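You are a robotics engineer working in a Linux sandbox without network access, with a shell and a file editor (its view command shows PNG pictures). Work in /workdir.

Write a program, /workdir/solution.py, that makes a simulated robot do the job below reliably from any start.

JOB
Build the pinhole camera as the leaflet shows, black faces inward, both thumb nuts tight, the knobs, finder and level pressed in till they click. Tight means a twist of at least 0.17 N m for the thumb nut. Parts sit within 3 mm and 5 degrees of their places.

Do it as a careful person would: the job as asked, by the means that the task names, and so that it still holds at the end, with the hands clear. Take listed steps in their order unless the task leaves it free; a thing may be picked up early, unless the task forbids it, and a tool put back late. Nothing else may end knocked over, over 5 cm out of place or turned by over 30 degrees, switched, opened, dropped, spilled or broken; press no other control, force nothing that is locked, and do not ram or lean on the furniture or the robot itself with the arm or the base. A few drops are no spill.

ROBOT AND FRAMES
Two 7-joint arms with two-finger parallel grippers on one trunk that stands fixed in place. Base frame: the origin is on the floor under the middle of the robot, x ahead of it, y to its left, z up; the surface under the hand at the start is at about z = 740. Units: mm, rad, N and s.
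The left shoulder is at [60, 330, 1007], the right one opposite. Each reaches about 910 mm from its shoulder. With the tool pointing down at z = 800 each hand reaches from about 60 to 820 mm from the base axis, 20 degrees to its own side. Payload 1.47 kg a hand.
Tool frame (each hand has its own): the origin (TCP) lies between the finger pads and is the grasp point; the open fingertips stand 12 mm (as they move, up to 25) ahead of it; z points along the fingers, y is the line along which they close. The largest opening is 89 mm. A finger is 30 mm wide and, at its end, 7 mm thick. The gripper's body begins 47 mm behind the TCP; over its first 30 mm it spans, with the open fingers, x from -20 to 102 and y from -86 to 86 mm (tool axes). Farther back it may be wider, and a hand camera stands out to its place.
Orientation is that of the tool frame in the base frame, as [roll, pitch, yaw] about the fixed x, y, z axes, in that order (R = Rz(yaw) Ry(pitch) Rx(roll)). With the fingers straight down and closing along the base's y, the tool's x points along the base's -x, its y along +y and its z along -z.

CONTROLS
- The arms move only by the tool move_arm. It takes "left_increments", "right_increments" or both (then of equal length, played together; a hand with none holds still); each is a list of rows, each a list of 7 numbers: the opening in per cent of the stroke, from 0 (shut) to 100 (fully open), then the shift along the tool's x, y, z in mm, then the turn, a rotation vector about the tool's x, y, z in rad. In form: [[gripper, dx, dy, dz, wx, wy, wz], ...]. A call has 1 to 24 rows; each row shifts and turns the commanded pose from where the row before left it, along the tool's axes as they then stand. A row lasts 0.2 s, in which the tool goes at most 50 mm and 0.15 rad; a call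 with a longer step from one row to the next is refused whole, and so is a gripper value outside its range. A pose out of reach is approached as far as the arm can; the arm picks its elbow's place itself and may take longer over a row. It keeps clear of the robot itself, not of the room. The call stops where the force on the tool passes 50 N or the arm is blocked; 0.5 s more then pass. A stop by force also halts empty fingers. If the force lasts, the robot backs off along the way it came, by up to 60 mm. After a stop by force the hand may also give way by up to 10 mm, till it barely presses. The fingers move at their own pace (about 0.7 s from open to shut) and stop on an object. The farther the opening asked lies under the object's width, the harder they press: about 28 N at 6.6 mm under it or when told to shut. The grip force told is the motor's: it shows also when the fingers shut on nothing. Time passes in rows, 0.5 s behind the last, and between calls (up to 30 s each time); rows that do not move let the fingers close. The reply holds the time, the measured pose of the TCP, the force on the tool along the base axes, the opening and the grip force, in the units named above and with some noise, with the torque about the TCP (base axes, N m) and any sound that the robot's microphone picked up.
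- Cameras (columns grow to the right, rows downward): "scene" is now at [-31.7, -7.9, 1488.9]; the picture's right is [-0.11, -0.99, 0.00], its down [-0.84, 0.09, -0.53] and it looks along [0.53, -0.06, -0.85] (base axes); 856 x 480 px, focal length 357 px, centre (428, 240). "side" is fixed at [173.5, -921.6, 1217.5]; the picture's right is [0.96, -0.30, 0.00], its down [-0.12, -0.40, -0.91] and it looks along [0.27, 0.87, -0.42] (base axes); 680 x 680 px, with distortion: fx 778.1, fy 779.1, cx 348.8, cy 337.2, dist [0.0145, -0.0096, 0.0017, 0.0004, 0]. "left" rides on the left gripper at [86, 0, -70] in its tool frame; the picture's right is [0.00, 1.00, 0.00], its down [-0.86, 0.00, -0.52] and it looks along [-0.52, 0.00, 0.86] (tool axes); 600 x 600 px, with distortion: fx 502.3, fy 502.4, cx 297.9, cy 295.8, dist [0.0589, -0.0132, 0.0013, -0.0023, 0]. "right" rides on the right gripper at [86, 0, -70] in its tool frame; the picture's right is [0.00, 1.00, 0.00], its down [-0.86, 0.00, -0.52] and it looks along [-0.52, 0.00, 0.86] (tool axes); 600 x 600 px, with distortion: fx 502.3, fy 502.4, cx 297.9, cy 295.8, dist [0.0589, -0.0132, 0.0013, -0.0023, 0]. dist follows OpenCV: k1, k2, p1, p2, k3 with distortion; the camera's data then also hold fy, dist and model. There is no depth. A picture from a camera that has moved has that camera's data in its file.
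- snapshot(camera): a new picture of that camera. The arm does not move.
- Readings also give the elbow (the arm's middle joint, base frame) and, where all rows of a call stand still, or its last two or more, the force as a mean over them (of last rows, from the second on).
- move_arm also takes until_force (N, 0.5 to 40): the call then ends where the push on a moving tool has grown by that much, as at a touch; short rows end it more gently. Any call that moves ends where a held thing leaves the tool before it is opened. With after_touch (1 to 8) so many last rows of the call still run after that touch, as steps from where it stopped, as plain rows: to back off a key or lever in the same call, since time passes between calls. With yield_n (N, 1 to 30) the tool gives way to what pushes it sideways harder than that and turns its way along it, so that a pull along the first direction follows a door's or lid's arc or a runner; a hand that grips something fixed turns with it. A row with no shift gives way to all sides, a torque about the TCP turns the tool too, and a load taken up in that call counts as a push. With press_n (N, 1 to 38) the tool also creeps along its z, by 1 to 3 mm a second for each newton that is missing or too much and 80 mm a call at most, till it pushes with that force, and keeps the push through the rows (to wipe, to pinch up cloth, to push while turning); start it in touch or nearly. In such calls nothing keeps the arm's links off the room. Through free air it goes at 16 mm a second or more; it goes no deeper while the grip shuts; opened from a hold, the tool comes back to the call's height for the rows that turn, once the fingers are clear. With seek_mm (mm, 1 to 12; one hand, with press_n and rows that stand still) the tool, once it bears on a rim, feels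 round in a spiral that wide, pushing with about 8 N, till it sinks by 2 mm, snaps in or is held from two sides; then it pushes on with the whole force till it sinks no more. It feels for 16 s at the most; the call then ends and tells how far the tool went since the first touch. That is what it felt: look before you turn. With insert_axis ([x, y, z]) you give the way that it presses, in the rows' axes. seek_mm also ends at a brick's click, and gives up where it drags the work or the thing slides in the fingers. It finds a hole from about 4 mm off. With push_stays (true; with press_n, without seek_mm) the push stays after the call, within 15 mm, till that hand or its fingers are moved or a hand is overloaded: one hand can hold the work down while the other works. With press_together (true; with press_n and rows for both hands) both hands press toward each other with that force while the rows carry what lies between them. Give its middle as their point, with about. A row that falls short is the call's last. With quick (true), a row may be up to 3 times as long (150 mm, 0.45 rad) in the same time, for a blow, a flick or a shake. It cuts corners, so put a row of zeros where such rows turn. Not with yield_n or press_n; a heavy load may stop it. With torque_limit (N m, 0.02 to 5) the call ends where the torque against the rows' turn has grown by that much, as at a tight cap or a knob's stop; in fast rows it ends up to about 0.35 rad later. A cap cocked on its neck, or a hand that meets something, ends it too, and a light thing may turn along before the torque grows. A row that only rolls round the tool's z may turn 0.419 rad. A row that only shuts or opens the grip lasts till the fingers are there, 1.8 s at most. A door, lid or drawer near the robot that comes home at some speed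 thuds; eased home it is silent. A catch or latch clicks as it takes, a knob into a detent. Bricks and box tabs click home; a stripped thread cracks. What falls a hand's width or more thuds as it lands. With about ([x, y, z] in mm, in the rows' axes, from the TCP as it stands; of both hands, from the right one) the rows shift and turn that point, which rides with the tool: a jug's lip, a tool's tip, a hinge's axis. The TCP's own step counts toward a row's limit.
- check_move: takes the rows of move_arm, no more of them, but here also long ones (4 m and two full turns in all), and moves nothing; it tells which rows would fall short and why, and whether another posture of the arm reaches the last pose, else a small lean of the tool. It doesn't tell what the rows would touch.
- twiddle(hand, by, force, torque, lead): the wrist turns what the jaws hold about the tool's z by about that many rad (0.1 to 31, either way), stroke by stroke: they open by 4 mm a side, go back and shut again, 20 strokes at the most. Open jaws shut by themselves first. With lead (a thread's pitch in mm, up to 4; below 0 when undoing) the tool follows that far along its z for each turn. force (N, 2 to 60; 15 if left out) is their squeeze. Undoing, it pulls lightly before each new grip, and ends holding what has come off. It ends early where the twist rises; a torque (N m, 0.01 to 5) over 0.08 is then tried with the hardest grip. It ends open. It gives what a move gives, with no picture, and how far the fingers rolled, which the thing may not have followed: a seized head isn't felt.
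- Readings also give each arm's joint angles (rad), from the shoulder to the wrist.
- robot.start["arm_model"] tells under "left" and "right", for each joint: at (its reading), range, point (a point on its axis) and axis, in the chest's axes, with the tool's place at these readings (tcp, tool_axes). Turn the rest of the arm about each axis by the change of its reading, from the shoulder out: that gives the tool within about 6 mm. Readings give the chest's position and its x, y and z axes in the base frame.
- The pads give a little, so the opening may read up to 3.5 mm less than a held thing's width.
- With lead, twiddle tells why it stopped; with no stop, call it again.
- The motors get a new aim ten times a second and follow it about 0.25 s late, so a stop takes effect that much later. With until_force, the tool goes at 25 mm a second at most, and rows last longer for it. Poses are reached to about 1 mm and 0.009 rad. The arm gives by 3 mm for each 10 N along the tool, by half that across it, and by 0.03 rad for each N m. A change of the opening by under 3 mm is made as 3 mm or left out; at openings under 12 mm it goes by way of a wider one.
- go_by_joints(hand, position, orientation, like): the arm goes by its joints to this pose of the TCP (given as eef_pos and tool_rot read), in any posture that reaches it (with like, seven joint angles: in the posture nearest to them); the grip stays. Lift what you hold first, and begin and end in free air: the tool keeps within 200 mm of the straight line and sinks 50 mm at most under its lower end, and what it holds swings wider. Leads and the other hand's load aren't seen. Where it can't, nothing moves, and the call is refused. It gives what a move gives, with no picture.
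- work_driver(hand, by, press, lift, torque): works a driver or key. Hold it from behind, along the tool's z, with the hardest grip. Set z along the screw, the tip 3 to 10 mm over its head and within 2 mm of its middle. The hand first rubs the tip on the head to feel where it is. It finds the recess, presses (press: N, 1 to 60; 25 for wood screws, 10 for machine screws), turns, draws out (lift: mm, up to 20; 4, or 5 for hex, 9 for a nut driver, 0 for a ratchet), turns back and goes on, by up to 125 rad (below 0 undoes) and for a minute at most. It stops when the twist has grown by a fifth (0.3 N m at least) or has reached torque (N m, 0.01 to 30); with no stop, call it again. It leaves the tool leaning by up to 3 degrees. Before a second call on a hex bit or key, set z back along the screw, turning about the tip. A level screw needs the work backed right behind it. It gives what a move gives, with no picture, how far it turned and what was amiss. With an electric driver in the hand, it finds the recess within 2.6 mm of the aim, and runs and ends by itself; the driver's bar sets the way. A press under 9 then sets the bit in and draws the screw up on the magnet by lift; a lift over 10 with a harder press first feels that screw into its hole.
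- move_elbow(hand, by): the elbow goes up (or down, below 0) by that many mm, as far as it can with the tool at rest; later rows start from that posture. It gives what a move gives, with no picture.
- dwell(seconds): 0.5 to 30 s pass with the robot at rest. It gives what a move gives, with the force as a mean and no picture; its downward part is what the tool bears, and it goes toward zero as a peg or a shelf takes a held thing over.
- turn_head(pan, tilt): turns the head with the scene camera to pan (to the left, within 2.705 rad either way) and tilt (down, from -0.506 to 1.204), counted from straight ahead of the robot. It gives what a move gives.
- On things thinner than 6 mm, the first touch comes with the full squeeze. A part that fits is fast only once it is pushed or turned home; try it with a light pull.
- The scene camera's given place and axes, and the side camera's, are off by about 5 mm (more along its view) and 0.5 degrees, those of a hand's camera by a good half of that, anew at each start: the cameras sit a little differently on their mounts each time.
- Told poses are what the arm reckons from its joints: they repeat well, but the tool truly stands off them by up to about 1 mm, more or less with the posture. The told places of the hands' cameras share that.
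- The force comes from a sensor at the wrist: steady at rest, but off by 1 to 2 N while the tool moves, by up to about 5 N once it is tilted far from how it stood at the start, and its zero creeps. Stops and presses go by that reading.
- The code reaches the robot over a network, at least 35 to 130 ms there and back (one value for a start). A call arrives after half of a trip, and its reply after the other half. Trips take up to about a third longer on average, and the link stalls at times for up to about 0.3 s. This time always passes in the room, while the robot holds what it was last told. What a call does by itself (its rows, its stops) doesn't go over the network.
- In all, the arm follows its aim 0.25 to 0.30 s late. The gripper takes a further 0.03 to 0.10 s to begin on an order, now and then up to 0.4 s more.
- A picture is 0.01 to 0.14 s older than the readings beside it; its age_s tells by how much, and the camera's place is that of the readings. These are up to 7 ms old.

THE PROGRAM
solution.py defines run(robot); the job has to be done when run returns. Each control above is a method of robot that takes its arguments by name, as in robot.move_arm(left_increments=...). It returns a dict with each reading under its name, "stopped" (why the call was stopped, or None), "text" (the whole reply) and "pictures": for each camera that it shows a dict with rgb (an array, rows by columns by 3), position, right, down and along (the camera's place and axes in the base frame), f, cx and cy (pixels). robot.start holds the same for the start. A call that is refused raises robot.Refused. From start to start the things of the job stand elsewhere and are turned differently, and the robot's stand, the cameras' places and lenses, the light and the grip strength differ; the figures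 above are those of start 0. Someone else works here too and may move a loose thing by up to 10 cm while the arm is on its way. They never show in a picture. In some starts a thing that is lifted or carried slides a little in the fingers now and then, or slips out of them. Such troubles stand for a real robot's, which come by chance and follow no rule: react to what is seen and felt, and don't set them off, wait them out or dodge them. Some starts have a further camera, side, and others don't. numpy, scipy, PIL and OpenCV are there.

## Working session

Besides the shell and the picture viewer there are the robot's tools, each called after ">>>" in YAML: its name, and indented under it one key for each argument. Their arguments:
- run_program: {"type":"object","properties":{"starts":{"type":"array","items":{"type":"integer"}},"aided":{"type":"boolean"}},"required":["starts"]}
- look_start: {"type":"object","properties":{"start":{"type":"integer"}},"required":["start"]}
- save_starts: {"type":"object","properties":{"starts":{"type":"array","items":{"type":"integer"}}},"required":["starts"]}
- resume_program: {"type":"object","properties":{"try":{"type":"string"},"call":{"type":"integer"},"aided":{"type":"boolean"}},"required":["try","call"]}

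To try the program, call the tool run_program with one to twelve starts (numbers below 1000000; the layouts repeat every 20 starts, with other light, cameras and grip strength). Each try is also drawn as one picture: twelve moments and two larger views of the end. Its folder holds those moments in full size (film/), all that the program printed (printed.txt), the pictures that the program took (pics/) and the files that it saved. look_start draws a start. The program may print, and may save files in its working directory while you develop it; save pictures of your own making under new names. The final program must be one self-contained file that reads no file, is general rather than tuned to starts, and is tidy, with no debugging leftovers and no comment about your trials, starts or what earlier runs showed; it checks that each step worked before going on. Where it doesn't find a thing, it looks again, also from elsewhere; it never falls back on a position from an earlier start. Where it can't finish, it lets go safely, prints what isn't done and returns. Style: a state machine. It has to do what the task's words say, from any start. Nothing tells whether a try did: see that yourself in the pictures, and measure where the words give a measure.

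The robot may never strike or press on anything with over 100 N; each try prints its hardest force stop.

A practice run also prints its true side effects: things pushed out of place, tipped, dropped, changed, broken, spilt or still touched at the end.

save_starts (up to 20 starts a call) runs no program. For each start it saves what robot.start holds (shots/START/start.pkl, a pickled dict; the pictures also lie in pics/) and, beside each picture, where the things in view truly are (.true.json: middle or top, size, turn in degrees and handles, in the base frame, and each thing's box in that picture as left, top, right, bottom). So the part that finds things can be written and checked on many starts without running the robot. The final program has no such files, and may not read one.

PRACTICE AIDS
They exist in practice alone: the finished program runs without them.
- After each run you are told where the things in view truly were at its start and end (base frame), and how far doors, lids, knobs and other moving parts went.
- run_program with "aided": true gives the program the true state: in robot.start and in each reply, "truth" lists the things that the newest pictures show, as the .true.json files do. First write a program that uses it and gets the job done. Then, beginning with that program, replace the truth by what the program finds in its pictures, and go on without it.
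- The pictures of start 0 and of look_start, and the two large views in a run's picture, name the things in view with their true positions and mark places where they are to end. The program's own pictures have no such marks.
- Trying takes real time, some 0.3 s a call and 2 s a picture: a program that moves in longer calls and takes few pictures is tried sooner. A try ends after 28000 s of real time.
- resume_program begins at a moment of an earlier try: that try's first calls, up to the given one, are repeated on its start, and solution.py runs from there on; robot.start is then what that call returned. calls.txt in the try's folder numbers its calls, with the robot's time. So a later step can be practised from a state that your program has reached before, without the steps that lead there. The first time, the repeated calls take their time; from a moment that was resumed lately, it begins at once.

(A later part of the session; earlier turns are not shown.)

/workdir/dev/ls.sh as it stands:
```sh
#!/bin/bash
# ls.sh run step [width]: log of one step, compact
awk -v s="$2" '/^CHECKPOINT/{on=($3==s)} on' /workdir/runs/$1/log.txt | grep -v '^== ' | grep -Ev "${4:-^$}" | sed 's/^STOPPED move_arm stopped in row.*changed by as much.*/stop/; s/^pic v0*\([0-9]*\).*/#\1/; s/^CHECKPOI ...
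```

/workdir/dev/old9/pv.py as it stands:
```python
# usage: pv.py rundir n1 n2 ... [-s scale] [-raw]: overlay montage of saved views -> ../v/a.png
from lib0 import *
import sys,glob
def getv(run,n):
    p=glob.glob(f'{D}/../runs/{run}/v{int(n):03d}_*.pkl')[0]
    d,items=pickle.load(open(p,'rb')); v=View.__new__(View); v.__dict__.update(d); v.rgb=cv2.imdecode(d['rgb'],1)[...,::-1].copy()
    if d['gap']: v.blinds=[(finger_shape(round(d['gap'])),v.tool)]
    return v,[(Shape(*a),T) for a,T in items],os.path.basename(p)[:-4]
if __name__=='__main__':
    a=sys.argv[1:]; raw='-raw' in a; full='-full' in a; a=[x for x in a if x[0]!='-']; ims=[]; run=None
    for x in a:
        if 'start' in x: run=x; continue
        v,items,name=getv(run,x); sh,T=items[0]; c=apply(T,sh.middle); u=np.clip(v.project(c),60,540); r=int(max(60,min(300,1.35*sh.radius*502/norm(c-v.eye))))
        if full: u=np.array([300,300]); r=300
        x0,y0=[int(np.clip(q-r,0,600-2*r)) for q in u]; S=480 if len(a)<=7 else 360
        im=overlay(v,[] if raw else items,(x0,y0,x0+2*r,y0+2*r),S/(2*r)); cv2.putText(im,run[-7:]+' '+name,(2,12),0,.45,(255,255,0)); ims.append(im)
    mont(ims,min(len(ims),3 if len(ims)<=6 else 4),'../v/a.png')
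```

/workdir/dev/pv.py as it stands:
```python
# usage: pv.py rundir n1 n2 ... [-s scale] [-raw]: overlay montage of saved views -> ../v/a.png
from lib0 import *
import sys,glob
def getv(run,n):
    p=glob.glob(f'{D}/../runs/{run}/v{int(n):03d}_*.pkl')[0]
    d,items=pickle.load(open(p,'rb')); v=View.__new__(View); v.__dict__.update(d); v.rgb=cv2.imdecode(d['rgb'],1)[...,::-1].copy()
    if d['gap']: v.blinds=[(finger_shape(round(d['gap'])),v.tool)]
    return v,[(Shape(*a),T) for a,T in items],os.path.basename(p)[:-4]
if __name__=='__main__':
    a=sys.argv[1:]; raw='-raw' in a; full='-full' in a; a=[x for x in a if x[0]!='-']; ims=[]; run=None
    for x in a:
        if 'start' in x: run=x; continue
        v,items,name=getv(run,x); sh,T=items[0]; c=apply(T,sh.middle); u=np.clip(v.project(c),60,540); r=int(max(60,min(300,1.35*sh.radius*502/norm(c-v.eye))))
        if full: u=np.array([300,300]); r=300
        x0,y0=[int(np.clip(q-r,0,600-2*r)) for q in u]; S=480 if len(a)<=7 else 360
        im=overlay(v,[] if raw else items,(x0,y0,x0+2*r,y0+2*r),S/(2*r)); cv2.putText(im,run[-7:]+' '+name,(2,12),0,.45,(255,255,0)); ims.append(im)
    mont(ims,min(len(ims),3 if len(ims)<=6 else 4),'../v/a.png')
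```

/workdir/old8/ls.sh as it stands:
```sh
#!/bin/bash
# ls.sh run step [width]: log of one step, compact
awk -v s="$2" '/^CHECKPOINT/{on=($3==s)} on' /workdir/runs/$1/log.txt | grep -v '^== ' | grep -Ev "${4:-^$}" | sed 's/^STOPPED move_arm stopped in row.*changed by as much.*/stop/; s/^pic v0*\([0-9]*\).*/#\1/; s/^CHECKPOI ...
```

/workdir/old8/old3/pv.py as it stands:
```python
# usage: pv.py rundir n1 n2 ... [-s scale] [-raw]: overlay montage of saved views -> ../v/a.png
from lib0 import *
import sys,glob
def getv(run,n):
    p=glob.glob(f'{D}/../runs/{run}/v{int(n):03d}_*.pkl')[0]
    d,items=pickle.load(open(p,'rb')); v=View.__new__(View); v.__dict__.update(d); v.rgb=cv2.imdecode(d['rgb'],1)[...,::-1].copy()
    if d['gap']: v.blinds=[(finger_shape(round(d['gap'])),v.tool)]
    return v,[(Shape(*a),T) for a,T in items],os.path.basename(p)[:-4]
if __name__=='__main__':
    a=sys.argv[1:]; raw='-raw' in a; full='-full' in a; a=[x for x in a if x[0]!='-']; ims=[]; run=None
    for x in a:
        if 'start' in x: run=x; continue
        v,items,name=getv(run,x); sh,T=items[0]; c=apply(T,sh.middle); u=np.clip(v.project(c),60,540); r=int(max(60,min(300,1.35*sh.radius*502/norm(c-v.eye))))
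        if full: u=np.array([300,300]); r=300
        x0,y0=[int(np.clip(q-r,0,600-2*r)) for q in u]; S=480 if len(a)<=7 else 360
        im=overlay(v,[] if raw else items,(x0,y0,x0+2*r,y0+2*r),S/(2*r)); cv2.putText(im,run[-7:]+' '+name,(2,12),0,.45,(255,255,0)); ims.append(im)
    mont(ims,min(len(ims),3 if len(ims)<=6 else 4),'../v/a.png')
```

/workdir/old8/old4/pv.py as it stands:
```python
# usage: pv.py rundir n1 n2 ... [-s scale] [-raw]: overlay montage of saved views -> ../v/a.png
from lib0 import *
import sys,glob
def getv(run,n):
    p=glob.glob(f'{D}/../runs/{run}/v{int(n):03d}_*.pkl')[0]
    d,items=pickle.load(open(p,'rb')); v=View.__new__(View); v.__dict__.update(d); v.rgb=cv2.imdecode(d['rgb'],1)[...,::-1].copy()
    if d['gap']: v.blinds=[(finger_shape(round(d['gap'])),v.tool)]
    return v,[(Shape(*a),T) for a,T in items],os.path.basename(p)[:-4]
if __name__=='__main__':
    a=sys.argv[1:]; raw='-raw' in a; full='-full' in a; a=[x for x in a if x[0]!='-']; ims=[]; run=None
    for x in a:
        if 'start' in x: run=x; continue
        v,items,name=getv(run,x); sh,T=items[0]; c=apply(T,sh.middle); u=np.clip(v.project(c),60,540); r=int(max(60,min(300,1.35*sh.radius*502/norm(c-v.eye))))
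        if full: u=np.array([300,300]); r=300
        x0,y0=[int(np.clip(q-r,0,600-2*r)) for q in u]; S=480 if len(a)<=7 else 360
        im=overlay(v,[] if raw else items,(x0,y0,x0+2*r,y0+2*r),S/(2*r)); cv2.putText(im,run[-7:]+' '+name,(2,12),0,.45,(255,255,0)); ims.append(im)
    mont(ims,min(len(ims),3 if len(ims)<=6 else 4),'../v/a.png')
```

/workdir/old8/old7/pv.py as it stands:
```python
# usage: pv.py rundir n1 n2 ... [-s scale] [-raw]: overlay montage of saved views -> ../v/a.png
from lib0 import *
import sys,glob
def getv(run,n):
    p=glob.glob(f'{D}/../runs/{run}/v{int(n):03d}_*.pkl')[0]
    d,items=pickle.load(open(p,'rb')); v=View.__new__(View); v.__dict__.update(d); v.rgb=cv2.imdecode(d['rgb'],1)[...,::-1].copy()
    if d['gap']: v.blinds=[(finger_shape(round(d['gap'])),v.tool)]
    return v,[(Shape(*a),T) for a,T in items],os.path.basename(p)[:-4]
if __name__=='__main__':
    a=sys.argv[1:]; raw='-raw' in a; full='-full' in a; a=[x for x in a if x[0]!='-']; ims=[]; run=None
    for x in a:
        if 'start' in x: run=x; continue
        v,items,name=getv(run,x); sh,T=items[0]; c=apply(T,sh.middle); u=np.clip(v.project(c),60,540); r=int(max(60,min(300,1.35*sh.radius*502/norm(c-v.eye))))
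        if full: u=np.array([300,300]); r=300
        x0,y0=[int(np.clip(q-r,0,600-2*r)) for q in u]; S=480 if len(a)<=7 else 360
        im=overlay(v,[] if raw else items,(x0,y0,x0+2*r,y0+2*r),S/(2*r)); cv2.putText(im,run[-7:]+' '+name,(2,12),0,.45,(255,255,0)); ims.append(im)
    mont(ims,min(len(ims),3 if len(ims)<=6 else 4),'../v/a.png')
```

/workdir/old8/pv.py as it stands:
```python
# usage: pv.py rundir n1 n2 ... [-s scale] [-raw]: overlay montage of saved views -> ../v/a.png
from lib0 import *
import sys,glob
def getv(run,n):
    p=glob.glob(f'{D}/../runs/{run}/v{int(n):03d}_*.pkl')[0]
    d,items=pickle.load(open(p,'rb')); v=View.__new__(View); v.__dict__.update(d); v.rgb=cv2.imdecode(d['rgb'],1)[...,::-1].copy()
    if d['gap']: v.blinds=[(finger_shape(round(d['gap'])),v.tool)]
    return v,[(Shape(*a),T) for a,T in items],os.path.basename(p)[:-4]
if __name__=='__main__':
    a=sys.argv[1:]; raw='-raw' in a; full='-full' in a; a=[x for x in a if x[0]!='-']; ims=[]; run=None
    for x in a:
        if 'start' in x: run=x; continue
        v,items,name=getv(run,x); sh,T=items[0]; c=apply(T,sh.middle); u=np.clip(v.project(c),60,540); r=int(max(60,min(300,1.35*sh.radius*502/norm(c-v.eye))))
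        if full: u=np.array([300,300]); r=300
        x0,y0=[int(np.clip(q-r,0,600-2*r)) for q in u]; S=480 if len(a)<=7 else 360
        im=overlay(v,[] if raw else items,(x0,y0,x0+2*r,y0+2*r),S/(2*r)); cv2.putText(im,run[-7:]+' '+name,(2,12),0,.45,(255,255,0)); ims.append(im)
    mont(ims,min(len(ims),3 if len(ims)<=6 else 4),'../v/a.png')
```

```bash
cd /workdir/dev; ./ls.sh 039_start112 13 170 '^(load|loose|base|lead|pic v..._sight)' | head -90
```

```text
CK step 13 thumb nut call 496|inspect thumb nut moved [-0.9 -0.0 -0.0] 1.45 zz 1.00 merit 1.60 0.81 0.79 -1.03|#77|plan thumb nut  right 3.22 tip [0.0 0.0 3.0] tilts 0.01 0.00 gap 41 early 0.00|approach thumb nut moved [-0.2 0.1 -0.0] 7.00 zz 1.00 merit 1.46 0.78 0.68 -0.94|#78|gap 24.10 25 [0.2 0.4 0.3]|DEVDROP thumb nut [446.2 -173.8 882.5]|SOUND heard thud|TROUBLE carry dropped on purpose|#79|seek thumb nut [396.4 -189.0 752.5] 0.00 1.26 0.64 0.61|#80|leaning 0.65 0.65 (1.16 0.02)|inspect thumb nut moved [-0.8 -0.0 -0.0] 2.01 zz 0.00 merit 1.29 0.65 0.65 -1.00|#81|leaning 0.62 0.64 (0.18 0.04)|told apart (12.92 -1.80) -0.11 0.00|inspect thumb nut moved [-0.7 -0.2 0.0] 2.86 zz 0.00 merit 1.27 0.65 0.62 -1.02|#82|told apart (0.45 -4.83) -0.15 -161.83|inspect finder moved [-8.9 4.3 -0.0] 4.84 zz 0.00 merit 1.72 0.94 0.78 -0.86|#83|TROUBLE shove no way to take the thumb nut|#84|#85|#86|#87|#88|#89|#90|seek thumb nut [396.5 -189.1 752.5] 0.00 0.79 0.58 0.56|leaning 0.62 0.61 (2.23 0.01)|inspect thumb nut moved [-1.0 -0.1 -0.0] 2.70 zz 0.00 merit 1.21 0.59 0.62 -1.13|#91|leaning 0.62 0.63 (0.15 0.05)|told apart (13.05 -1.92) -0.11 0.00|inspect thumb nut moved [-0.9 -0.3 0.0] 3.29 zz 0.00 merit 1.26 0.64 0.62 -1.12|#92|inspect finder moved [-0.3 0.1 0.0] 0.34 zz 0.00 merit 1.67 0.89 0.78 -0.80|#93|TROUBLE shove no way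 to take the thumb nut|#94|#95|#96|#97|#98|#99|#100|TROUBLE search no thumb nut is found|#101|#102|#103|#104|#105|#106|#107|TROUBLE search no thumb nut is found|#108|#109|#110|#111|#112|#113|#114|TROUBLE search no thumb nut is found|#115|#116|#117|#118|#119|#120|#121|TROUBLE search no thumb nut is found|
```

```bash
cd /workdir/dev; ls ../runs/039_start108 | grep ^v | tail -8 | tr '\n' ' '; n=$(ls ../runs/039_start108 | grep ^v | tail -4 | head -1 | cut -c2-4); python pv.py 039_start108 $((10#$n-1)) $((10#$n)) 039_start112 80 81 82 83 -full
```

```text
v096_verify.pkl v097_inspect.pkl v098_approach.pkl v099_search.pkl v100_inspect.pkl v101_inspect.pkl v102_inspect.pkl v103_inspect.pkl 
```

View /workdir/v/a.png

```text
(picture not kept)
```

```bash
cd /workdir/dev; cat p03_parts.py
```

```text
# ---------------------------------------------------------------- the kit
# A part's frame is that of the finished camera: x to the right as seen from the front, y to the
# back, z up from the part's seat.

DECK, WALL, POST = 14.0, 70.0, 101.0
LID = DECK + WALL + 8.0
QUARTER = math.pi / 2
BOTH = (-1, 1)


def hole(x, y, z, diameter, axis=2, paint="black"):
    return (np.array([x, y, z], float), diameter, axis, paint)


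def base_shape():
    solids = [box(179.1, 79.0, (0, DECK), "walnut"), box(139.4, 43.2, (DECK, DECK + 0.1), "black"),
              box(60.2, (-39.8, -39.5), (2, DECK - 2), "white")]
    pins = ((80, 13, 9.5, 3.4), (80, -13, 9.5, 3.4), (53, 0, 10, 3), (31, -15.2, 14, 2.5),
            (31, 2, 14, 2.5), (31, 16, 30, 2.6))
    for k in BOTH:
        solids += [cyl(d, (DECK, DECK + h), "brass", (k * x, y)) for x, y, h, d in pins]
        solids.append(cyl(5.5, (DECK, POST - 0.5), "steel", (k * 80, 0)))
    return Shape(solids)


def tray_shape():
    solids = [box(249.9, 209.8, (0, 18), "pine")] + [box((k * 62, k * 70), (40, 95), (18, 28), "pine") for k in BOTH]
    solids += [cyl(2.6, (18, 36), "brass", (x, -75)) for x in (35, 95)]
    return Shape(solids, [hole(x, -10, 18, d) for x, d in ((-95, 6), (-35, 6), (30, 9.4), (95, 6))], step=4)


def block_shape():
    solids = [box((-10, 5), 65.8, (0, WALL), "walnut"), box((5, 10), 43, (0, WALL), "walnut"),
              box((10, 10.1), 42, (2, WALL - 1), "black")]
    solids += [box((5, 10), (k * 28.5, k * 32.9), (0, WALL), "walnut") for k in BOTH]
    holes = [hole(0, 0, WALL, 7), hole(0, 0, 0, 7)] + [hole(0, k * 13, 0, 6) for k in BOTH]
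    return Shape(solids, holes, step=2.0)


def panel_shape(front):
    """A side panel, lined with black on its +y face; the front one has rails on both faces."""
    solids = [box(148.6, 5.8, (0, 69.7), "pine"), box(138, (2.9, 3.0), (2, 68.7), "black")]
    if not front:
        return Shape(solids, [hole(0, y, 35, 17, 1, "red") for y in (-2.9, 3.0)], step=2.0)
    for k, (way, paint) in itertools.product(BOTH, ((-1, "brass"), (1, "black"))):
        solids += [box((k * 15.5, k * 18.9), (way * 2.9, way * 7), (0, 66), paint),
                   box((k * 12, k * 18.9), (way * 7, way * 9), (0, 66), paint)]
    return Shape(solids, [hole(0, y, 35, 17.8, 1, "steel") for y in (-2.9, 3.0)], step=2.0)


def top_shape():
    holes = [hole(k * 80, 0, z, 7) for k in BOTH for z in (0, 8)]
    holes += [hole(k * 53, 0, z, 5.3) for k in BOTH for z in (0, 8)] + [hole(27.5, 0, 8, 5.3)]
    corners = [(4.55 * a, 4.55 * b, 8) for a, b in ((-1, -1), (1, -1), (1, 1), (-1, 1))]
    return Shape([box(180, 55.8, (0, 8), "walnut"), box(139, 43, (-0.05, 0), "black")], holes,
                 list(zip(corners, corners[1:] + corners[:1])), step=2.0)


def finder_shape():
    solids = [box(27.6, 18, (0, 4.5), "green"), box(27.6, 18, (23, 25.6), "green"),
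              box(7.8, 7.8, (-6.5, 0), "steel")]
    solids += [box((k * 9.4, k * 13.8), 18, (4.5, 23), "green") for k in BOTH]
    return Shape(solids, step=1.2)


def tube(layers, bore):
    """Coaxial cylinders (diameter, top, paint), one on the other, with a bore through them."""
    bottoms = [0] + [top for _, top, _ in layers]
    return Shape([cyl(d, (z, top), paint) for z, (d, top, paint) in zip(bottoms, layers)],
                 [hole(0, 0, 0, bore), hole(0, 0, bottoms[-1], bore)], step=1.5)


class Jaw:
    """A way to pinch a part along one of its axes, over width, on faces that are rectangles
    (u0, u1, v0, v1), with the fingers aimed at one of the points aims (u, v). u and v are the other
    two axes in their order; frame has them for its x and z. A pinch along z starts at bottom."""

    def __init__(self, axis, width, faces, aims, cost=0.0, bottom=0.0):
        self.axis, self.width, self.faces, self.aims, self.cost = axis, width, faces, aims, cost
        u, v = np.delete(np.eye(3), axis, 0)
        self.frame = pose(UP * (bottom + width / 2) * (axis == 2), np.column_stack([u, cross(v, u), v]))


class Kind:
    """A sort of thing.

    tints: the paints that show where it is. rests: how it can lie, as turns from upright; the
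    first few (usual) are the likely ones, and stands are those in which it may be put down.
    spin: its likeness under turns about z (1, 2 or 0 for round). entry: heights over its seat
    where it meets something to go on or into; hosts names such parts. fall: how far over its
    seat it may be let go.
    """

    def __init__(self, name, shape, tints, rests=((0, 0, 0),), spin=1, ends_alike=False,
                 jaws=(), entry=(), fall=0.0, usual=1, stands=((0, 0, 0),), hosts=()):
        self.name, self.shape, self.spin, self.jaws = name, shape, spin, jaws
        self.tints = [PAINT[t] for t in tints.split()]
        self.rests, self.usual = [rot(r) for r in rests], usual
        self.stands, self.hosts = [rot(r) for r in stands], hosts
        self.ends_alike, self.entry, self.fall = ends_alike, entry, fall

    def likenesses(self):
        """The poses in which it looks as it does at rest."""
        count = self.spin or 24
        spins = [turn(z=2 * math.pi * i / count) for i in range(count)]
        return spins + [self.upended(S) for S in spins if self.ends_alike]

    def upended(self, T):
        """A pose turned end for end."""
        return T @ shift(z=self.shape.hi[2]) @ turn(y=math.pi)


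UPRIGHT, OVER = (0, 0, 0), (math.pi, 0, 0)
BACK, FACE = (-QUARTER, 0, 0), (QUARTER, 0, 0)
LEFT, RIGHT = (0, -QUARTER, 0), (0, QUARTER, 0)


def grid(*ranges):
    return list(itertools.product(*ranges))


def rod_jaw(width, height):
    return Jaw(1, width, [(-1, 1, 0, height)], grid((-7, 0), (height, height - 9, height / 2)))


def slab_jaws(axis, thickness, width, height):
    """Across a slab's faces at its top, or across its narrow sides."""
    aims = [(0, height), (0, height - 10), (0, height / 2), (0, 12)]
    return (Jaw(axis, thickness, [(-width / 2, width / 2, 0, height)], aims[:2]),
            Jaw(1 - axis, width, [(-thickness / 2, thickness / 2, 0, height)], aims, 1.5))


def end_jaw(bottom, top, side):
    """From end to end, for a part that lies too close to something to be taken by its sides."""
    return Jaw(2, top - bottom, [(-side, side, -side, side)], grid((0, -5, 5), (0,)), 1.5, bottom)


RAILS = Jaw(0, 37.8, [(-9, -3, 0, 66), (3, 9, 0, 66)], grid((-15, -14, 14, 15), (44, 54)), 1.0)
KINDS = {kind.name: kind for kind in (
    Kind("rack", Shape([box(279.7, 209.7, (0, 22), "pine"), cyl(3, (22, 40), "brass", (95, -75))], step=4), "pine"),
    Kind("tray", tray_shape(), "pine"),
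    Kind("leaflet", Shape([box(423.8, (0, 2), (0, 303), "print")], step=8), "white", [(-math.radians(30), 0, 0)]),
    Kind("base", base_shape(), "walnut black"),
    Kind("roller", Shape([cyl(10.5, (0, 64), "steel")], [hole(0, 0, z, d, paint=paint) for z in (0, 64)
                                                        for d, paint in ((10.5, "white"), (4.7, "black"))], step=1.5), "white", (UPRIGHT, RIGHT), 0, True,
         [rod_jaw(10.5, 64), end_jaw(0, 64, 4)], (30,), 6),
    Kind("baffle", Shape([box(7.9, 28.8, (0, 68.5), "black")], step=1.5), "black",
         (UPRIGHT, RIGHT, BACK), 2, False, (*slab_jaws(0, 8, 29, 68.5), end_jaw(0, 68.5, 4)), (14,), 6),
    Kind("film roll", tube([(24.7, 1.5, "black"), (24.4, 23.5, "red"), (24.4, 41.5, "white"),
                            (24.4, 63.5, "red"), (24.7, 65, "steel")], 6.3),
         "red", (UPRIGHT, RIGHT), 0, True, [rod_jaw(25, 65), end_jaw(0, 65, 8)], (10,), 3),
    Kind("spool", tube([(25, 1.3, "white"), (12, 63.5, "white"), (25, 64.8, "white")], 6),
         "white", (UPRIGHT, RIGHT), 0, True,
         [Jaw(1, 25, [(-1, 1, 52, 65)], [(0, 65)]), Jaw(1, 12, [(-1, 1, 2, 63)], [(0, 36)], 1.0),
          end_jaw(0, 64.8, 8)],
         (10,), 3),
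    Kind("end block", block_shape(), "walnut", (UPRIGHT, LEFT, RIGHT, BACK, FACE), 1, False,
         (Jaw(1, 66, [(-10, 10, 0, 70)], [(0, 70), (0, 58), (0, 35), (0, 12)]),
          Jaw(0, 20, [(-21, 21, 0, 70)], [(0, 70), (0, 35), (-33, 35), (33, 35)], 1.0), end_jaw(0, 70, 10)),
         (POST - DECK, 9.5), 2),
    Kind("front panel", panel_shape(True), "pine black", (UPRIGHT, BACK, FACE), 1, False,
         (Jaw(1, 18, [(-19, -12, 0, 66), (12, 19, 0, 66)], [(0, 70)]), RAILS), (WALL,), 2, usual=3,
         hosts=("end block",)),
    Kind("window panel", panel_shape(False), "pine black", (UPRIGHT, BACK, FACE), 1, False,
         (Jaw(1, 6, [(-74, 74, 0, 70)], [(0, 70)]), Jaw(2, 70, [(-74, 74, -3, 3)], grid((-56, -44, 44, 56), (0,)), 1.5)),
         (WALL,), 2, stands=(), hosts=("end block",)),
    Kind("pinhole plate", Shape([box(29.9, 2.4, (0, 68.7), "brass")], step=1.5), "brass",
         (UPRIGHT, BACK), 2, False, slab_jaws(1, 2.5, 30, 68.7), (66,), 18, stands=(BACK,),
         hosts=("front panel",)),
    Kind("top plate", top_shape(), "walnut", (UPRIGHT, OVER), 1, False,
         [Jaw(1, 56, [(-90, 90, 0, 8)], grid((0, -25, 25, -50, 50), (8, 5)))], (POST - DECK - WALL,), 8),
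    Kind("thumb nut", Shape([cyl(25, (3.3, 14), "brass"), cyl(14, (0, 3.3), "brass")],
                            [hole(0, 0, 14, 7), hole(0, 0, 0, 7)], step=1.2), "brass",
         (UPRIGHT, (0, 0.85, 0), RIGHT, OVER), 0, False,
         [Jaw(1, 25, [(-1, 1, 3.3, 14)], grid((-4, -2, 0, 3, 6), (2, 5, 8, 11, 14)))],
         (POST - LID,), 0, stands=(UPRIGHT, RIGHT)),
    Kind("knob", Shape([cyl(24.4, (3, 15.8), "grey"), cyl(13.8, (0, 3), "grey"),
                        cyl(3.8, (-15, 0), "steel")], [hole(0, 0, 15.8, 23.1, paint="grey")], step=1.2), "grey",
         (RIGHT, OVER, (0, 1.05, 0)), 0, False,
         [Jaw(1, 24.4, [(-1, 1, 3, 15.8)], grid((-4, -2, 0, 3), (4, 7, 10, 13, 16))),
          Jaw(1, 4, [(-1, 1, -15, 0)], grid((-2, 0, 2), (-13, -11, -9, -7))), end_jaw(-15, 15.8, 2.5)], (15,), 4, 3,
         stands=(RIGHT,), hosts=("top plate",)),
    Kind("level", Shape([cyl(18.8, (0, 11.8), "steel"), cyl(4.4, (-6.3, 0), "steel")],
                        [hole(0, 0, 12.6, d, paint="lime") for d in (15.8, 7.7)], step=1.2), "lime",
         (UPRIGHT, RIGHT, OVER, (0, 0.66, 0)), 0, False,
         [Jaw(1, 19, [(-1, 1, 0, 12)], grid((-4, -2, 0, 3, 6), (0, 3, 6, 9, 12, 14))), end_jaw(-6.5, 12, 2.5)],
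         (6.5,), 1, stands=((0, 0.66, 0), RIGHT), hosts=("top plate",)),
    Kind("finder", finder_shape(), "green", (BACK, UPRIGHT, RIGHT, OVER, (0, 0.487, 0)), 2, False,
         (Jaw(0, 28, [(-9, 9, 0, 25.7)], grid((-9, -6, -3, 0), (13, 17, 21, 25.7))),
          Jaw(1, 18, [(-13.5, 13.5, 0, 25.7)], grid((-8, -4, 0), (13, 19, 25.7))), end_jaw(-6.7, 25.6, 4)), (7,), 2,
         stands=(BACK,), hosts=("top plate",)),
    Kind("shutter", Shape([box(29.6, 3.25, (0, 83.6), "blue"), box(29.6, 7.8, (83.6, 96), "blue")],
                          step=1.5), "blue", (UPRIGHT, BACK, RIGHT), 2, False,
         (Jaw(1, 8, [(-15, 15, 84, 96)], [(0, 96)]),
          Jaw(0, 30, [(-1.5, 1.5, 0, 84), (-4, 4, 84, 96)], [(0, 96), (0, 48)] + grid((-8, -7, 7, 8), (90, 96)), 1.5)),
         (66,), 6,
         stands=(BACK,), hosts=("front panel",)),
)}

PROP = Kind("prop", Shape([box(440, (0, 240), (0, 3), "print"), box(440, (100, 240), (3, 160), "print")], step=50), "")

# Where the kit's holders keep their parts, in the holder's frame.
SLOTS = {
    "rack": [("baffle", shift(x, -75, 4) @ turn(z=QUARTER)) for x in (-95, -15)]
    + [("spool", shift(95, -75, 22)), ("front panel", shift(-50, 5, 4)),
       ("window panel", shift(-50, 80, 4)), ("pinhole plate", shift(95, 5, 4)),
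       ("shutter", shift(95, 80, 4))],
    "tray": [("roller", shift(x, -75, 18)) for x in (35, 95)] + [("top plate", shift(0, 67.3, 28))],
}

# The leaflet's steps in their order: each part with its seat in the base's frame.
STEPS = (
    [("roller", shift(k * 31, 16, DECK)) for k in BOTH]
    + [("baffle", shift(k * 31, -6.6, DECK)) for k in BOTH]
    + [("film roll", shift(-53, 0, DECK)), ("spool", shift(53, 0, DECK)),
       ("end block", shift(-80, 0, DECK)), ("end block", shift(80, 0, DECK) @ turn(z=math.pi)),
       ("front panel", shift(0, -25, DECK)), ("window panel", shift(0, 25, DECK) @ turn(z=math.pi)),
       ("pinhole plate", shift(0, -20, DECK)), ("top plate", shift(0, 0, DECK + WALL))]
    + [("thumb nut", shift(k * 80, 0, LID)) for k in BOTH]
    + [("knob", shift(k * 53, 0, LID)) for k in BOTH]
    + [("level", shift(27.5, 0, LID)), ("finder", shift(0, 0, LID)), ("shutter", shift(0, -30, DECK))])
```

```bash
cd /workdir/dev; X='^(load|loose|base|lead|host|pic v..._(sight|verify)|stop|STOPPED move_arm.*changed)'; ./ls.sh 039_start114 1 130 "$X"; echo; ./ls.sh 039_start114 9 130 "$X"; echo;  ./ls.sh 039_start114 18 130 "$X"
```

```text
CK step 1 roller call 68|plan roller  right 1.50 tip [0.0 0.0 43.0] tilts 0.00 0.00 gap 26.50 early 0.00|approach roller moved [-1.1 0.2 0.0] 2.05 zz 1.00 merit 1.52 0.97 0.55 -2.38|#5|gap 9.70 10.50 [0.5 0.2 0.3]|DEVDROP roller [334.2 -299.1 903.8]|SOUND heard thud|TROUBLE carry dropped on purpose|#6|seek roller [358.2 -255.9 745.2] 0.00 1.57 0.86 0.96|#7|inspect roller moved [-3.8 25.3 -0.0] 0.03 zz -0.00 merit 1.39 0.80 0.90 0.13|#8|leaning 0.42 0.57 (1.03 0.02)|inspect roller NOT FOUND [-3.2 8.4 1.2] 0.42 zz 0.01 merit -0.12 -0.61 0.57 -0.26|#9|TROUBLE inspect the roller isn't where it was seen|seek roller [306.7 -149.6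 786.0] 1.00 1.46 0.49 0.98|#10|inspect roller moved [-0.6 0.1 0.0] 30.18 zz 1.00 merit 1.16 0.23 0.94 -1.98|#11|leaning 0.62 0.49 (0.86 0.02)|inspect roller NOT FOUND [-0.2 -0.1 0.0] 12.63 zz 1.00 merit 0.75 0.14 0.62 -2.62|#12|TROUBLE inspect the roller isn't where it was seen|seek roller [330.2 -296.2 761.3] -0.01 1.40 0.89 0.71|#13|leaning 0.61 0.63 (70.84 2.59)|inspect roller moved [-4.4 -4.4 -16.0] 43.02 zz -0.00 merit 1.43 0.91 0.61 -0.25|#14|leaning 0.41 0.70 (64.93 2.92)|inspect roller moved [0.1 -4.4 -5.8] 123.60 zz -0.33 merit 1.31 0.77 0.70 -0.13|#15|plan roller  right 3.91 tip [2.8 0.0 34.8] tilts 25.77 45.00 gap 26.50 early 0.00|approach roller moved [0.2 0.4 -0.0] 0.12 zz -0.33 merit 1.47 0.82 0.65 -0.87|#16|gap 9.70 10.50 [1.6 0.4 -1.3]|aligned [0.1 0.7] [-0.1 0.0 0.3]|lowered -0.35 [-0.1 0.8] [2.5 0.7 2.9]|verify [0.1 0.1 0.3] [-0.0 -0.0 -0.0] 0.90 11.32|

CK step 9 window panel call 425|inspect window panel moved [-0.6 0.3 0.0] 0.14 zz 1.00 merit 1.68 0.80 0.88 -0.75|#71|plan window panel  left 1.72 tip [0.0 0.0 49.0] tilts 0.13 0.00 gap 22 early 0.00|approach window panel moved [0.3 0.3 0.0] 0.08 zz 1.00 merit 1.64 0.93 0.97 0.03|#72|gap 6.10 6 [-0.5 -1.2 0.8]|DEVDROP window panel [377.7 -26.1 914.5]|TROUBLE carry dropped on purpose|seek window panel [397.3 -31.4 743.0] 0.00 1.57 0.95 0.62|#73|leaning 0.57 0.86 (7.50 0.09)|told apart (0.00 0.00) -0.00 0.00|inspect window panel moved [-0.2 1.0 6.8] 4.85 zz 0.00 merit 1.82 0.96 0.86 -1.08|#74|leaning 0.46 0.71 (7.11 0.12)|told apart (0.00 0.00) -0.00 0.00|inspect window panel moved [-0.2 0.3 6.4] 6.56 zz -0.00 merit 1.65 0.95 0.71 -1.00|#75|leaning 0.37 0.64 (68.88 3.12)|told apart (0.00 0.00) -0.00 0.00|inspect window panel moved [-0.1 0.7 7.4] 5.53 zz -0.00 merit 1.59 0.95 0.64 -0.98|#76|leaning 0.37 0.68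 (68.68 3.13)|told apart (0.00 0.00) 0.00 0.00|inspect window panel moved [-0.1 0.6 7.1] 5.78 zz -0.01 merit 1.63 0.95 0.68 -0.97|#77|inspect thumb nut moved [-0.8 -2.0 -0.0] 13.71 zz 1.00 merit 1.58 0.74 0.84 -1.09|#78|plan window panel STAGE right 8.30 tip [44.3 -1.3 35.0] tilts 20.76 44.20 gap 86 early 0.00|approach window panel moved [0.2 -1.5 0.1] 0.25 zz -0.01 merit 1.77 0.95 0.82 -1.19|#79|gap 69.50 70 [-0.6 -0.1 -0.1]|#80|gap 6.10 6 [-0.9 -1.0 2.1]|#81|#82||aligned [0.2 0.5] [-0.2 -0.1 0.3]|lowered 64.36 [-0.7 0.2] [-0.2 -0.6 0.9]|retry 1 missed [-0.2 0.0] aim [0.5 0.0]|lowered 57.93 [-0.9 0.4] [0.0 -0.4 0.8]|#86|#87|SLID|aligned [-0.0 -0.3] [0.1 0.1 0.0]|lowered 56.86 [-0.9 0.4] [-0.4 -0.7 1.0]|retry 1 missed [-0.6 0.5] aim [0.2 0.0]|lowered 49.34 [-0.5 -0.1] [-0.2 -0.5 1.2]|#91|#92|SLID|aligned [-0.2 0.2] [-0.2 0.1 0.1]|lowered 50.71 [-1.8 0.4] [-0.4 -0.7 1.4]|retry 1 missed [-1.6 0.1] aim [0.0 0.0]|lowered 38.11 [-1.8 -0.2] [-0.3 -1.0 1.2]|#96|#97|SLID|aligned [0.5 0.4] [-0.0 -0.1 0.1]|lowered 42.09 [-0.4 0.1] [-0.6 -1.3 1.5]|retry 1 missed [-1.0 -0.2] aim [0.0 0.0]|lowered 31.00 [-1.6 -0.3] [-0.6 -1.0 1.4]|TROUBLE draw_out the window panel sticks half way|lowered -5.09 [0.6 1.7] [-1.3 -0.1 1.8]|SOUND heard thud|told apart (0.00 0.00) 0.01 0.00|inspect window panel moved [15.4 -65.8 -227.1] 138.46 zz -0.01 merit 1.63 0.88 0.75 -1.17|#101|told apart (0.00 0.00) 0.07 0.00|inspect window panel moved [15.1 -68.2 -227.1] 178.19 zz -0.00 merit 1.64 0.88 0.76 -1.09|#102|inspect thumb nut moved [0.1 0.5 -0.0] 0.04 zz 1.00 merit 1.68 0.82 0.86 -1.03|#103|plan window panel STAGE left 9.34 tip [-44.4 1.4 35.0] tilts 14.99 44.21 gap 86 early 0.00|approach window panel moved [-0.6 0.8 -0.0] 0.18 zz -0.00 merit 1.82 0.95 0.88 -1.29|#104|gap 69.50 70 [-0.1 -0.3 1.2]|#105|gap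 6.10 6 [1.5 1.5 0.0]|aligned [-0.1 -0.4] [-0.2 -0.3 -0.0]|lowered -0.48 [-0.1 0.3] [0.0 0.0 3.4]|verify [0.3 -0.2 0.5] [0.1 -0.1 -0.1] 0.98 67.14|

CK step 18 shutter call 1003|plan shutter  left 3.09 tip [0.0 0.0 84.0] tilts 0.00 0.00 gap 24 early 2.00|approach shutter moved [-1.7 0.6 -0.0] 0.21 zz 1.00 merit 1.50 0.88 0.83 -0.06|#163|gap 7.90 8 [-0.1 -1.7 2.1]|DEVDROP shutter [441.8 73.8 948.5]|SOUND heard thud|TROUBLE carry dropped on purpose|seek shutter [453.3 152.7 776.8] -0.00 1.62 0.87 0.75|#164|leaning 0.74 0.77 (1.60 3.14)|told apart (-1.67 -7.20) -0.18 -229.19|inspect shutter moved [-0.3 -1.1 -0.0] 0.07 zz -0.00 merit 1.52 0.79 0.74 -0.97|#165|plan shutter  left 8.75 tip [1.7 0.0 95.0] tilts 30.07 60.00 gap 24 early 0.00|approach shutter moved [0.7 -1.5 -0.0] 0.08 zz 0.00 merit 1.08 0.27 0.84 -0.35|#166|gap 7.90 8 [-0.8 -2.0 2.5]|STOPPED move_arm stopped in row 11 (left hand): the held thing left the tool; the commanded pose is now the measured one|SOUND heard thud|TROUBLE carry the part has slipped out of the fingers|seek shutter [361.1 58.6 743.9] 0.00 1.60 0.93 0.80|#167|leaning 0.70 0.73 (0.70 0.05)|told apart (18.42 -9.90) -0.19 223.66|inspect shutter moved [0.3 0.3 -0.0] 0.44 zz 0.00 merit 1.60 0.90 0.70 -0.90|#168|plan shutter STAGE left 18.54 tip [0.0 2.7 48.0] tilts 0.10 0.00 gap 46 early 1.00|approach shutter moved [0.5 1.2 -0.0] 0.70 zz -0.00 merit 1.65 0.91 0.74 -0.75|#169|gap 29.90 30 [-0.2 -1.7 1.7]|lowered 0.07 [0.6 -0.7] [-0.1 -1.7 2.2]|told apart (16.87 -4.80) 0.00 0.00|inspect shutter moved [0.1 0.3 -0.0] 0.04 zz -0.00 merit 1.72 0.94 0.78 -0.81|#171|plan shutter  right 11.80 tip [0.0 -3.3 87.3] tilts 30.03 60.00 gap 46 early 0.00|approach shutter moved [1.1 9.0 -0.0] 0.50 zz -0.00 merit 0.93 0.31 0.63 -0.92|#172|TROUBLE approach the shutter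 doesn't lie as it did|leaning 0.68 0.84 (4.29 0.05)|inspect shutter moved [-0.1 -10.3 -1.8] 2.97 zz 0.05 merit 1.76 0.92 0.84 -0.88|#173|leaning 0.59 0.64 (0.96 0.03)|told apart (7.80 -12.30) -0.11 -506.41|inspect shutter moved [-0.3 -10.2 0.0] 0.53 zz -0.00 merit 1.48 0.89 0.59 -0.83|#174|plan shutter  left 17.10 tip [0.0 -5.8 87.8] tilts 45.13 45.00 gap 46 early 0.00|approach shutter moved [-0.5 -0.0 -0.0] 0.30 zz -0.00 merit 1.48 0.86 0.62 -0.90|#175|gap 29.90 30 [-1.6 -2.0 5.9]|#176|#177|SLID|aligned [-0.2 -0.2] [0.1 -0.2 0.2]|lowered 66.39 [0.7 0.2] [0.5 -3.3 2.8]|retry 1 missed [-0.3 0.8] aim [0.0 0.0]|lowered 66.40 [-0.1 -0.3] [0.5 -3.3 2.4]|retry 2 missed [-0.1 -0.3] aim [0.5 0.2]|lowered 66.20 [1.1 -0.6] [0.6 -3.2 2.4]|retry 3 missed [1.1 -0.6] aim [0.5 0.2]|lowered 66.00 [0.2 0.7] [0.6 -3.2 1.6]|retry 4 missed [0.2 0.7] aim [-0.8 0.0]|lowered -1.40 [-2.5 -1.4] [-3.0 -3.4 3.3]|verify [0.2 -0.3 0.4] [0.1 0.1 0.2] 0.29 -1.06|verify [-0.4 -0.1 -0.4] [0.0 -0.1 -0.3] 0.37 2.72|touch -3.43|pressed -3.43 [-0.1 -1.9 1.9]|verify [0.2 -0.2 -2.8] [0.1 0.1 0.1] 0.32 1.69|verify [0.1 -0.4 0.7] [-0.1 0.1 -0.0] 0.40 2.31|gap 0.00 30 [0.8 -3.5 1.7]|TROUBLE grip the grip missed|seek shutter [252.3 -171.3 788.0] 1.00 1.38 0.93 0.67|#185|leaning 0.40 0.50 (97.05 3.14)|inspect shutter moved [0.4 0.1 -0.0] 0.56 zz 1.00 merit 1.04 0.64 0.40 -0.44|#186|leaning 0.42 0.77 (15.58 0.18)|inspect shutter moved [-7.5 2.0 -0.5] 10.29 zz 0.98 merit 1.43 0.66 0.77 -0.77|#187|plan shutter  right 9.95 tip [0.0 -7.0 92.1] tilts 4.70 15.00 gap 46 early 0.00|approach shutter moved [-0.0 0.0 -0.0] 0.31 zz 0.98 merit 1.44 0.59 0.85 -0.72|#188|gap 29.90 30 [0.5 0.6 0.4]|aligned [0.1 -0.1] [-0.1 -0.1 0.2]|lowered 1.05 [-0.7 0.1] [-1.4 1.2 0.5]|verify [-0.1 -0.1 -0.4] [-0.2 -0.0 -0.0] 0.68 16.08|
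```

```bash
cd /workdir/dev; X='^(load|loose|base|lead|host|pic v..._(sight|verify)|stop|STOPPED move_arm.*changed)'; awk '/^CHECKPOINT/{s=$3} /^TROUBLE/{print FILENAME, s, $0}' ../runs/039_start1{09,10,11}/log.txt | cut -c9-120;  ./ls.sh 039_start110 4 130 "$X"; ./ls.sh 039_start110 5 130 "$X" | cut -c1-2500
```

```text
039_start109/log.txt 4 TROUBLE carry dropped on purpose
039_start109/log.txt 11 TROUBLE carry dropped on purpose
039_start109/log.txt 12 TROUBLE carry the part has slipped out of the fingers
039_start109/log.txt 18 TROUBLE carry dropped on purpose
039_start110/log.txt 0 TROUBLE carry the part has slipped out of the fingers
039_start110/log.txt 1 TROUBLE carry the part has slipped out of the fingers
039_start110/log.txt 1 TROUBLE grip the part has slipped out of the fingers
039_start110/log.txt 4 TROUBLE grip the part has slipped out of the fingers
039_start110/log.txt 6 TROUBLE carry dropped on purpose
039_start110/log.txt 12 TROUBLE carry dropped on purpose
039_start110/log.txt 16 TROUBLE carry dropped on purpose
039_start110/log.txt 16 TROUBLE inspect the level isn't where it was seen
039_start111/log.txt 5 TROUBLE carry dropped on purpose
039_start111/log.txt 9 TROUBLE carry dropped on purpose
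039_start111/log.txt 10 TROUBLE approach the pinhole plate isn't seen before the fingers
039_start111/log.txt 14 TROUBLE carry dropped on purpose
CK step 4 film roll call 258|leaning 0.71 0.78 (7.80 0.17)|inspect film roll moved [-1.0 1.4 -0.0] 3.06 zz 1.00 merit 1.59 0.88 0.71 -0.87|#40|plan film roll  left 1.96 tip [-7.0 0.0 44.0] tilts 0.26 0.00 gap 41 early 0.00|approach film roll moved [-0.3 0.1 -0.0] 2.08 zz 1.00 merit 1.51 0.80 0.71 -0.92|#41|gap 23.60 25 [-0.3 0.1 -0.4]|STOPPED move_arm stopped in row 6 (left hand): the held thing left the tool; the commanded pose is now the measured one|TROUBLE grip the part has slipped out of the fingers|seek film roll [358.8 216.3 772.5] 1.00 1.42 0.77 0.65|#42|leaning 0.70 0.77 (0.99 0.77)|inspect film roll moved [-0.6 0.7 -0.0] 47.66 zz 1.00 merit 1.53 0.83 0.70 -1.37|#43|inspect front panel moved [7.6 16.5 0.0] 0.22 zz 1.00 merit 1.65 0.89 0.77 -1.50|#44|plan film roll  left 1.94 tip [-7.0 0.0 44.0] tilts 0.15 0.00 gap 41 early 0.00|approach film roll moved [-0.2 0.1 -0.0] 0.44 zz 1.00 merit 1.56 0.84 0.72 -1.29|#45|gap 24.40 25 [-0.5 0.5 -0.8]|aligned [-0.4 -0.0] [0.1 0.1 0.3]|lowered 0.23 [-0.1 1.0] [-0.3 0.3 -0.7]|verify [-0.3 0.3 0.3] [0.0 -0.3 -0.0] 0.79 32.30|
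CK step 5 spool call 303|plan spool  left 4.26 tip [3.1 0.0 53.4] tilts 15.00 15.00 gap 41 early 1.50|approach spool moved [-0.7 1.0 -0.0] 0.51 zz 1.00 merit 1.70 0.92 0.78 -1.38|#49|gap 24.80 25 [-0.6 0.0 -0.5]|aligned [0.5 0.2] [-0.1 0.1 -0.2]|lowered 0.79 [0.7 -0.1] [-0.7 0.3 -0.4]|verify [0.1 0.1 0.0] [0.0 -0.1 0.0] 0.74 15.99|
```

```bash
cd /workdir/dev; python pv.py 039_start114 74 79 82 86 87 91 96 101 104 -full
```

```text
(no output)
```

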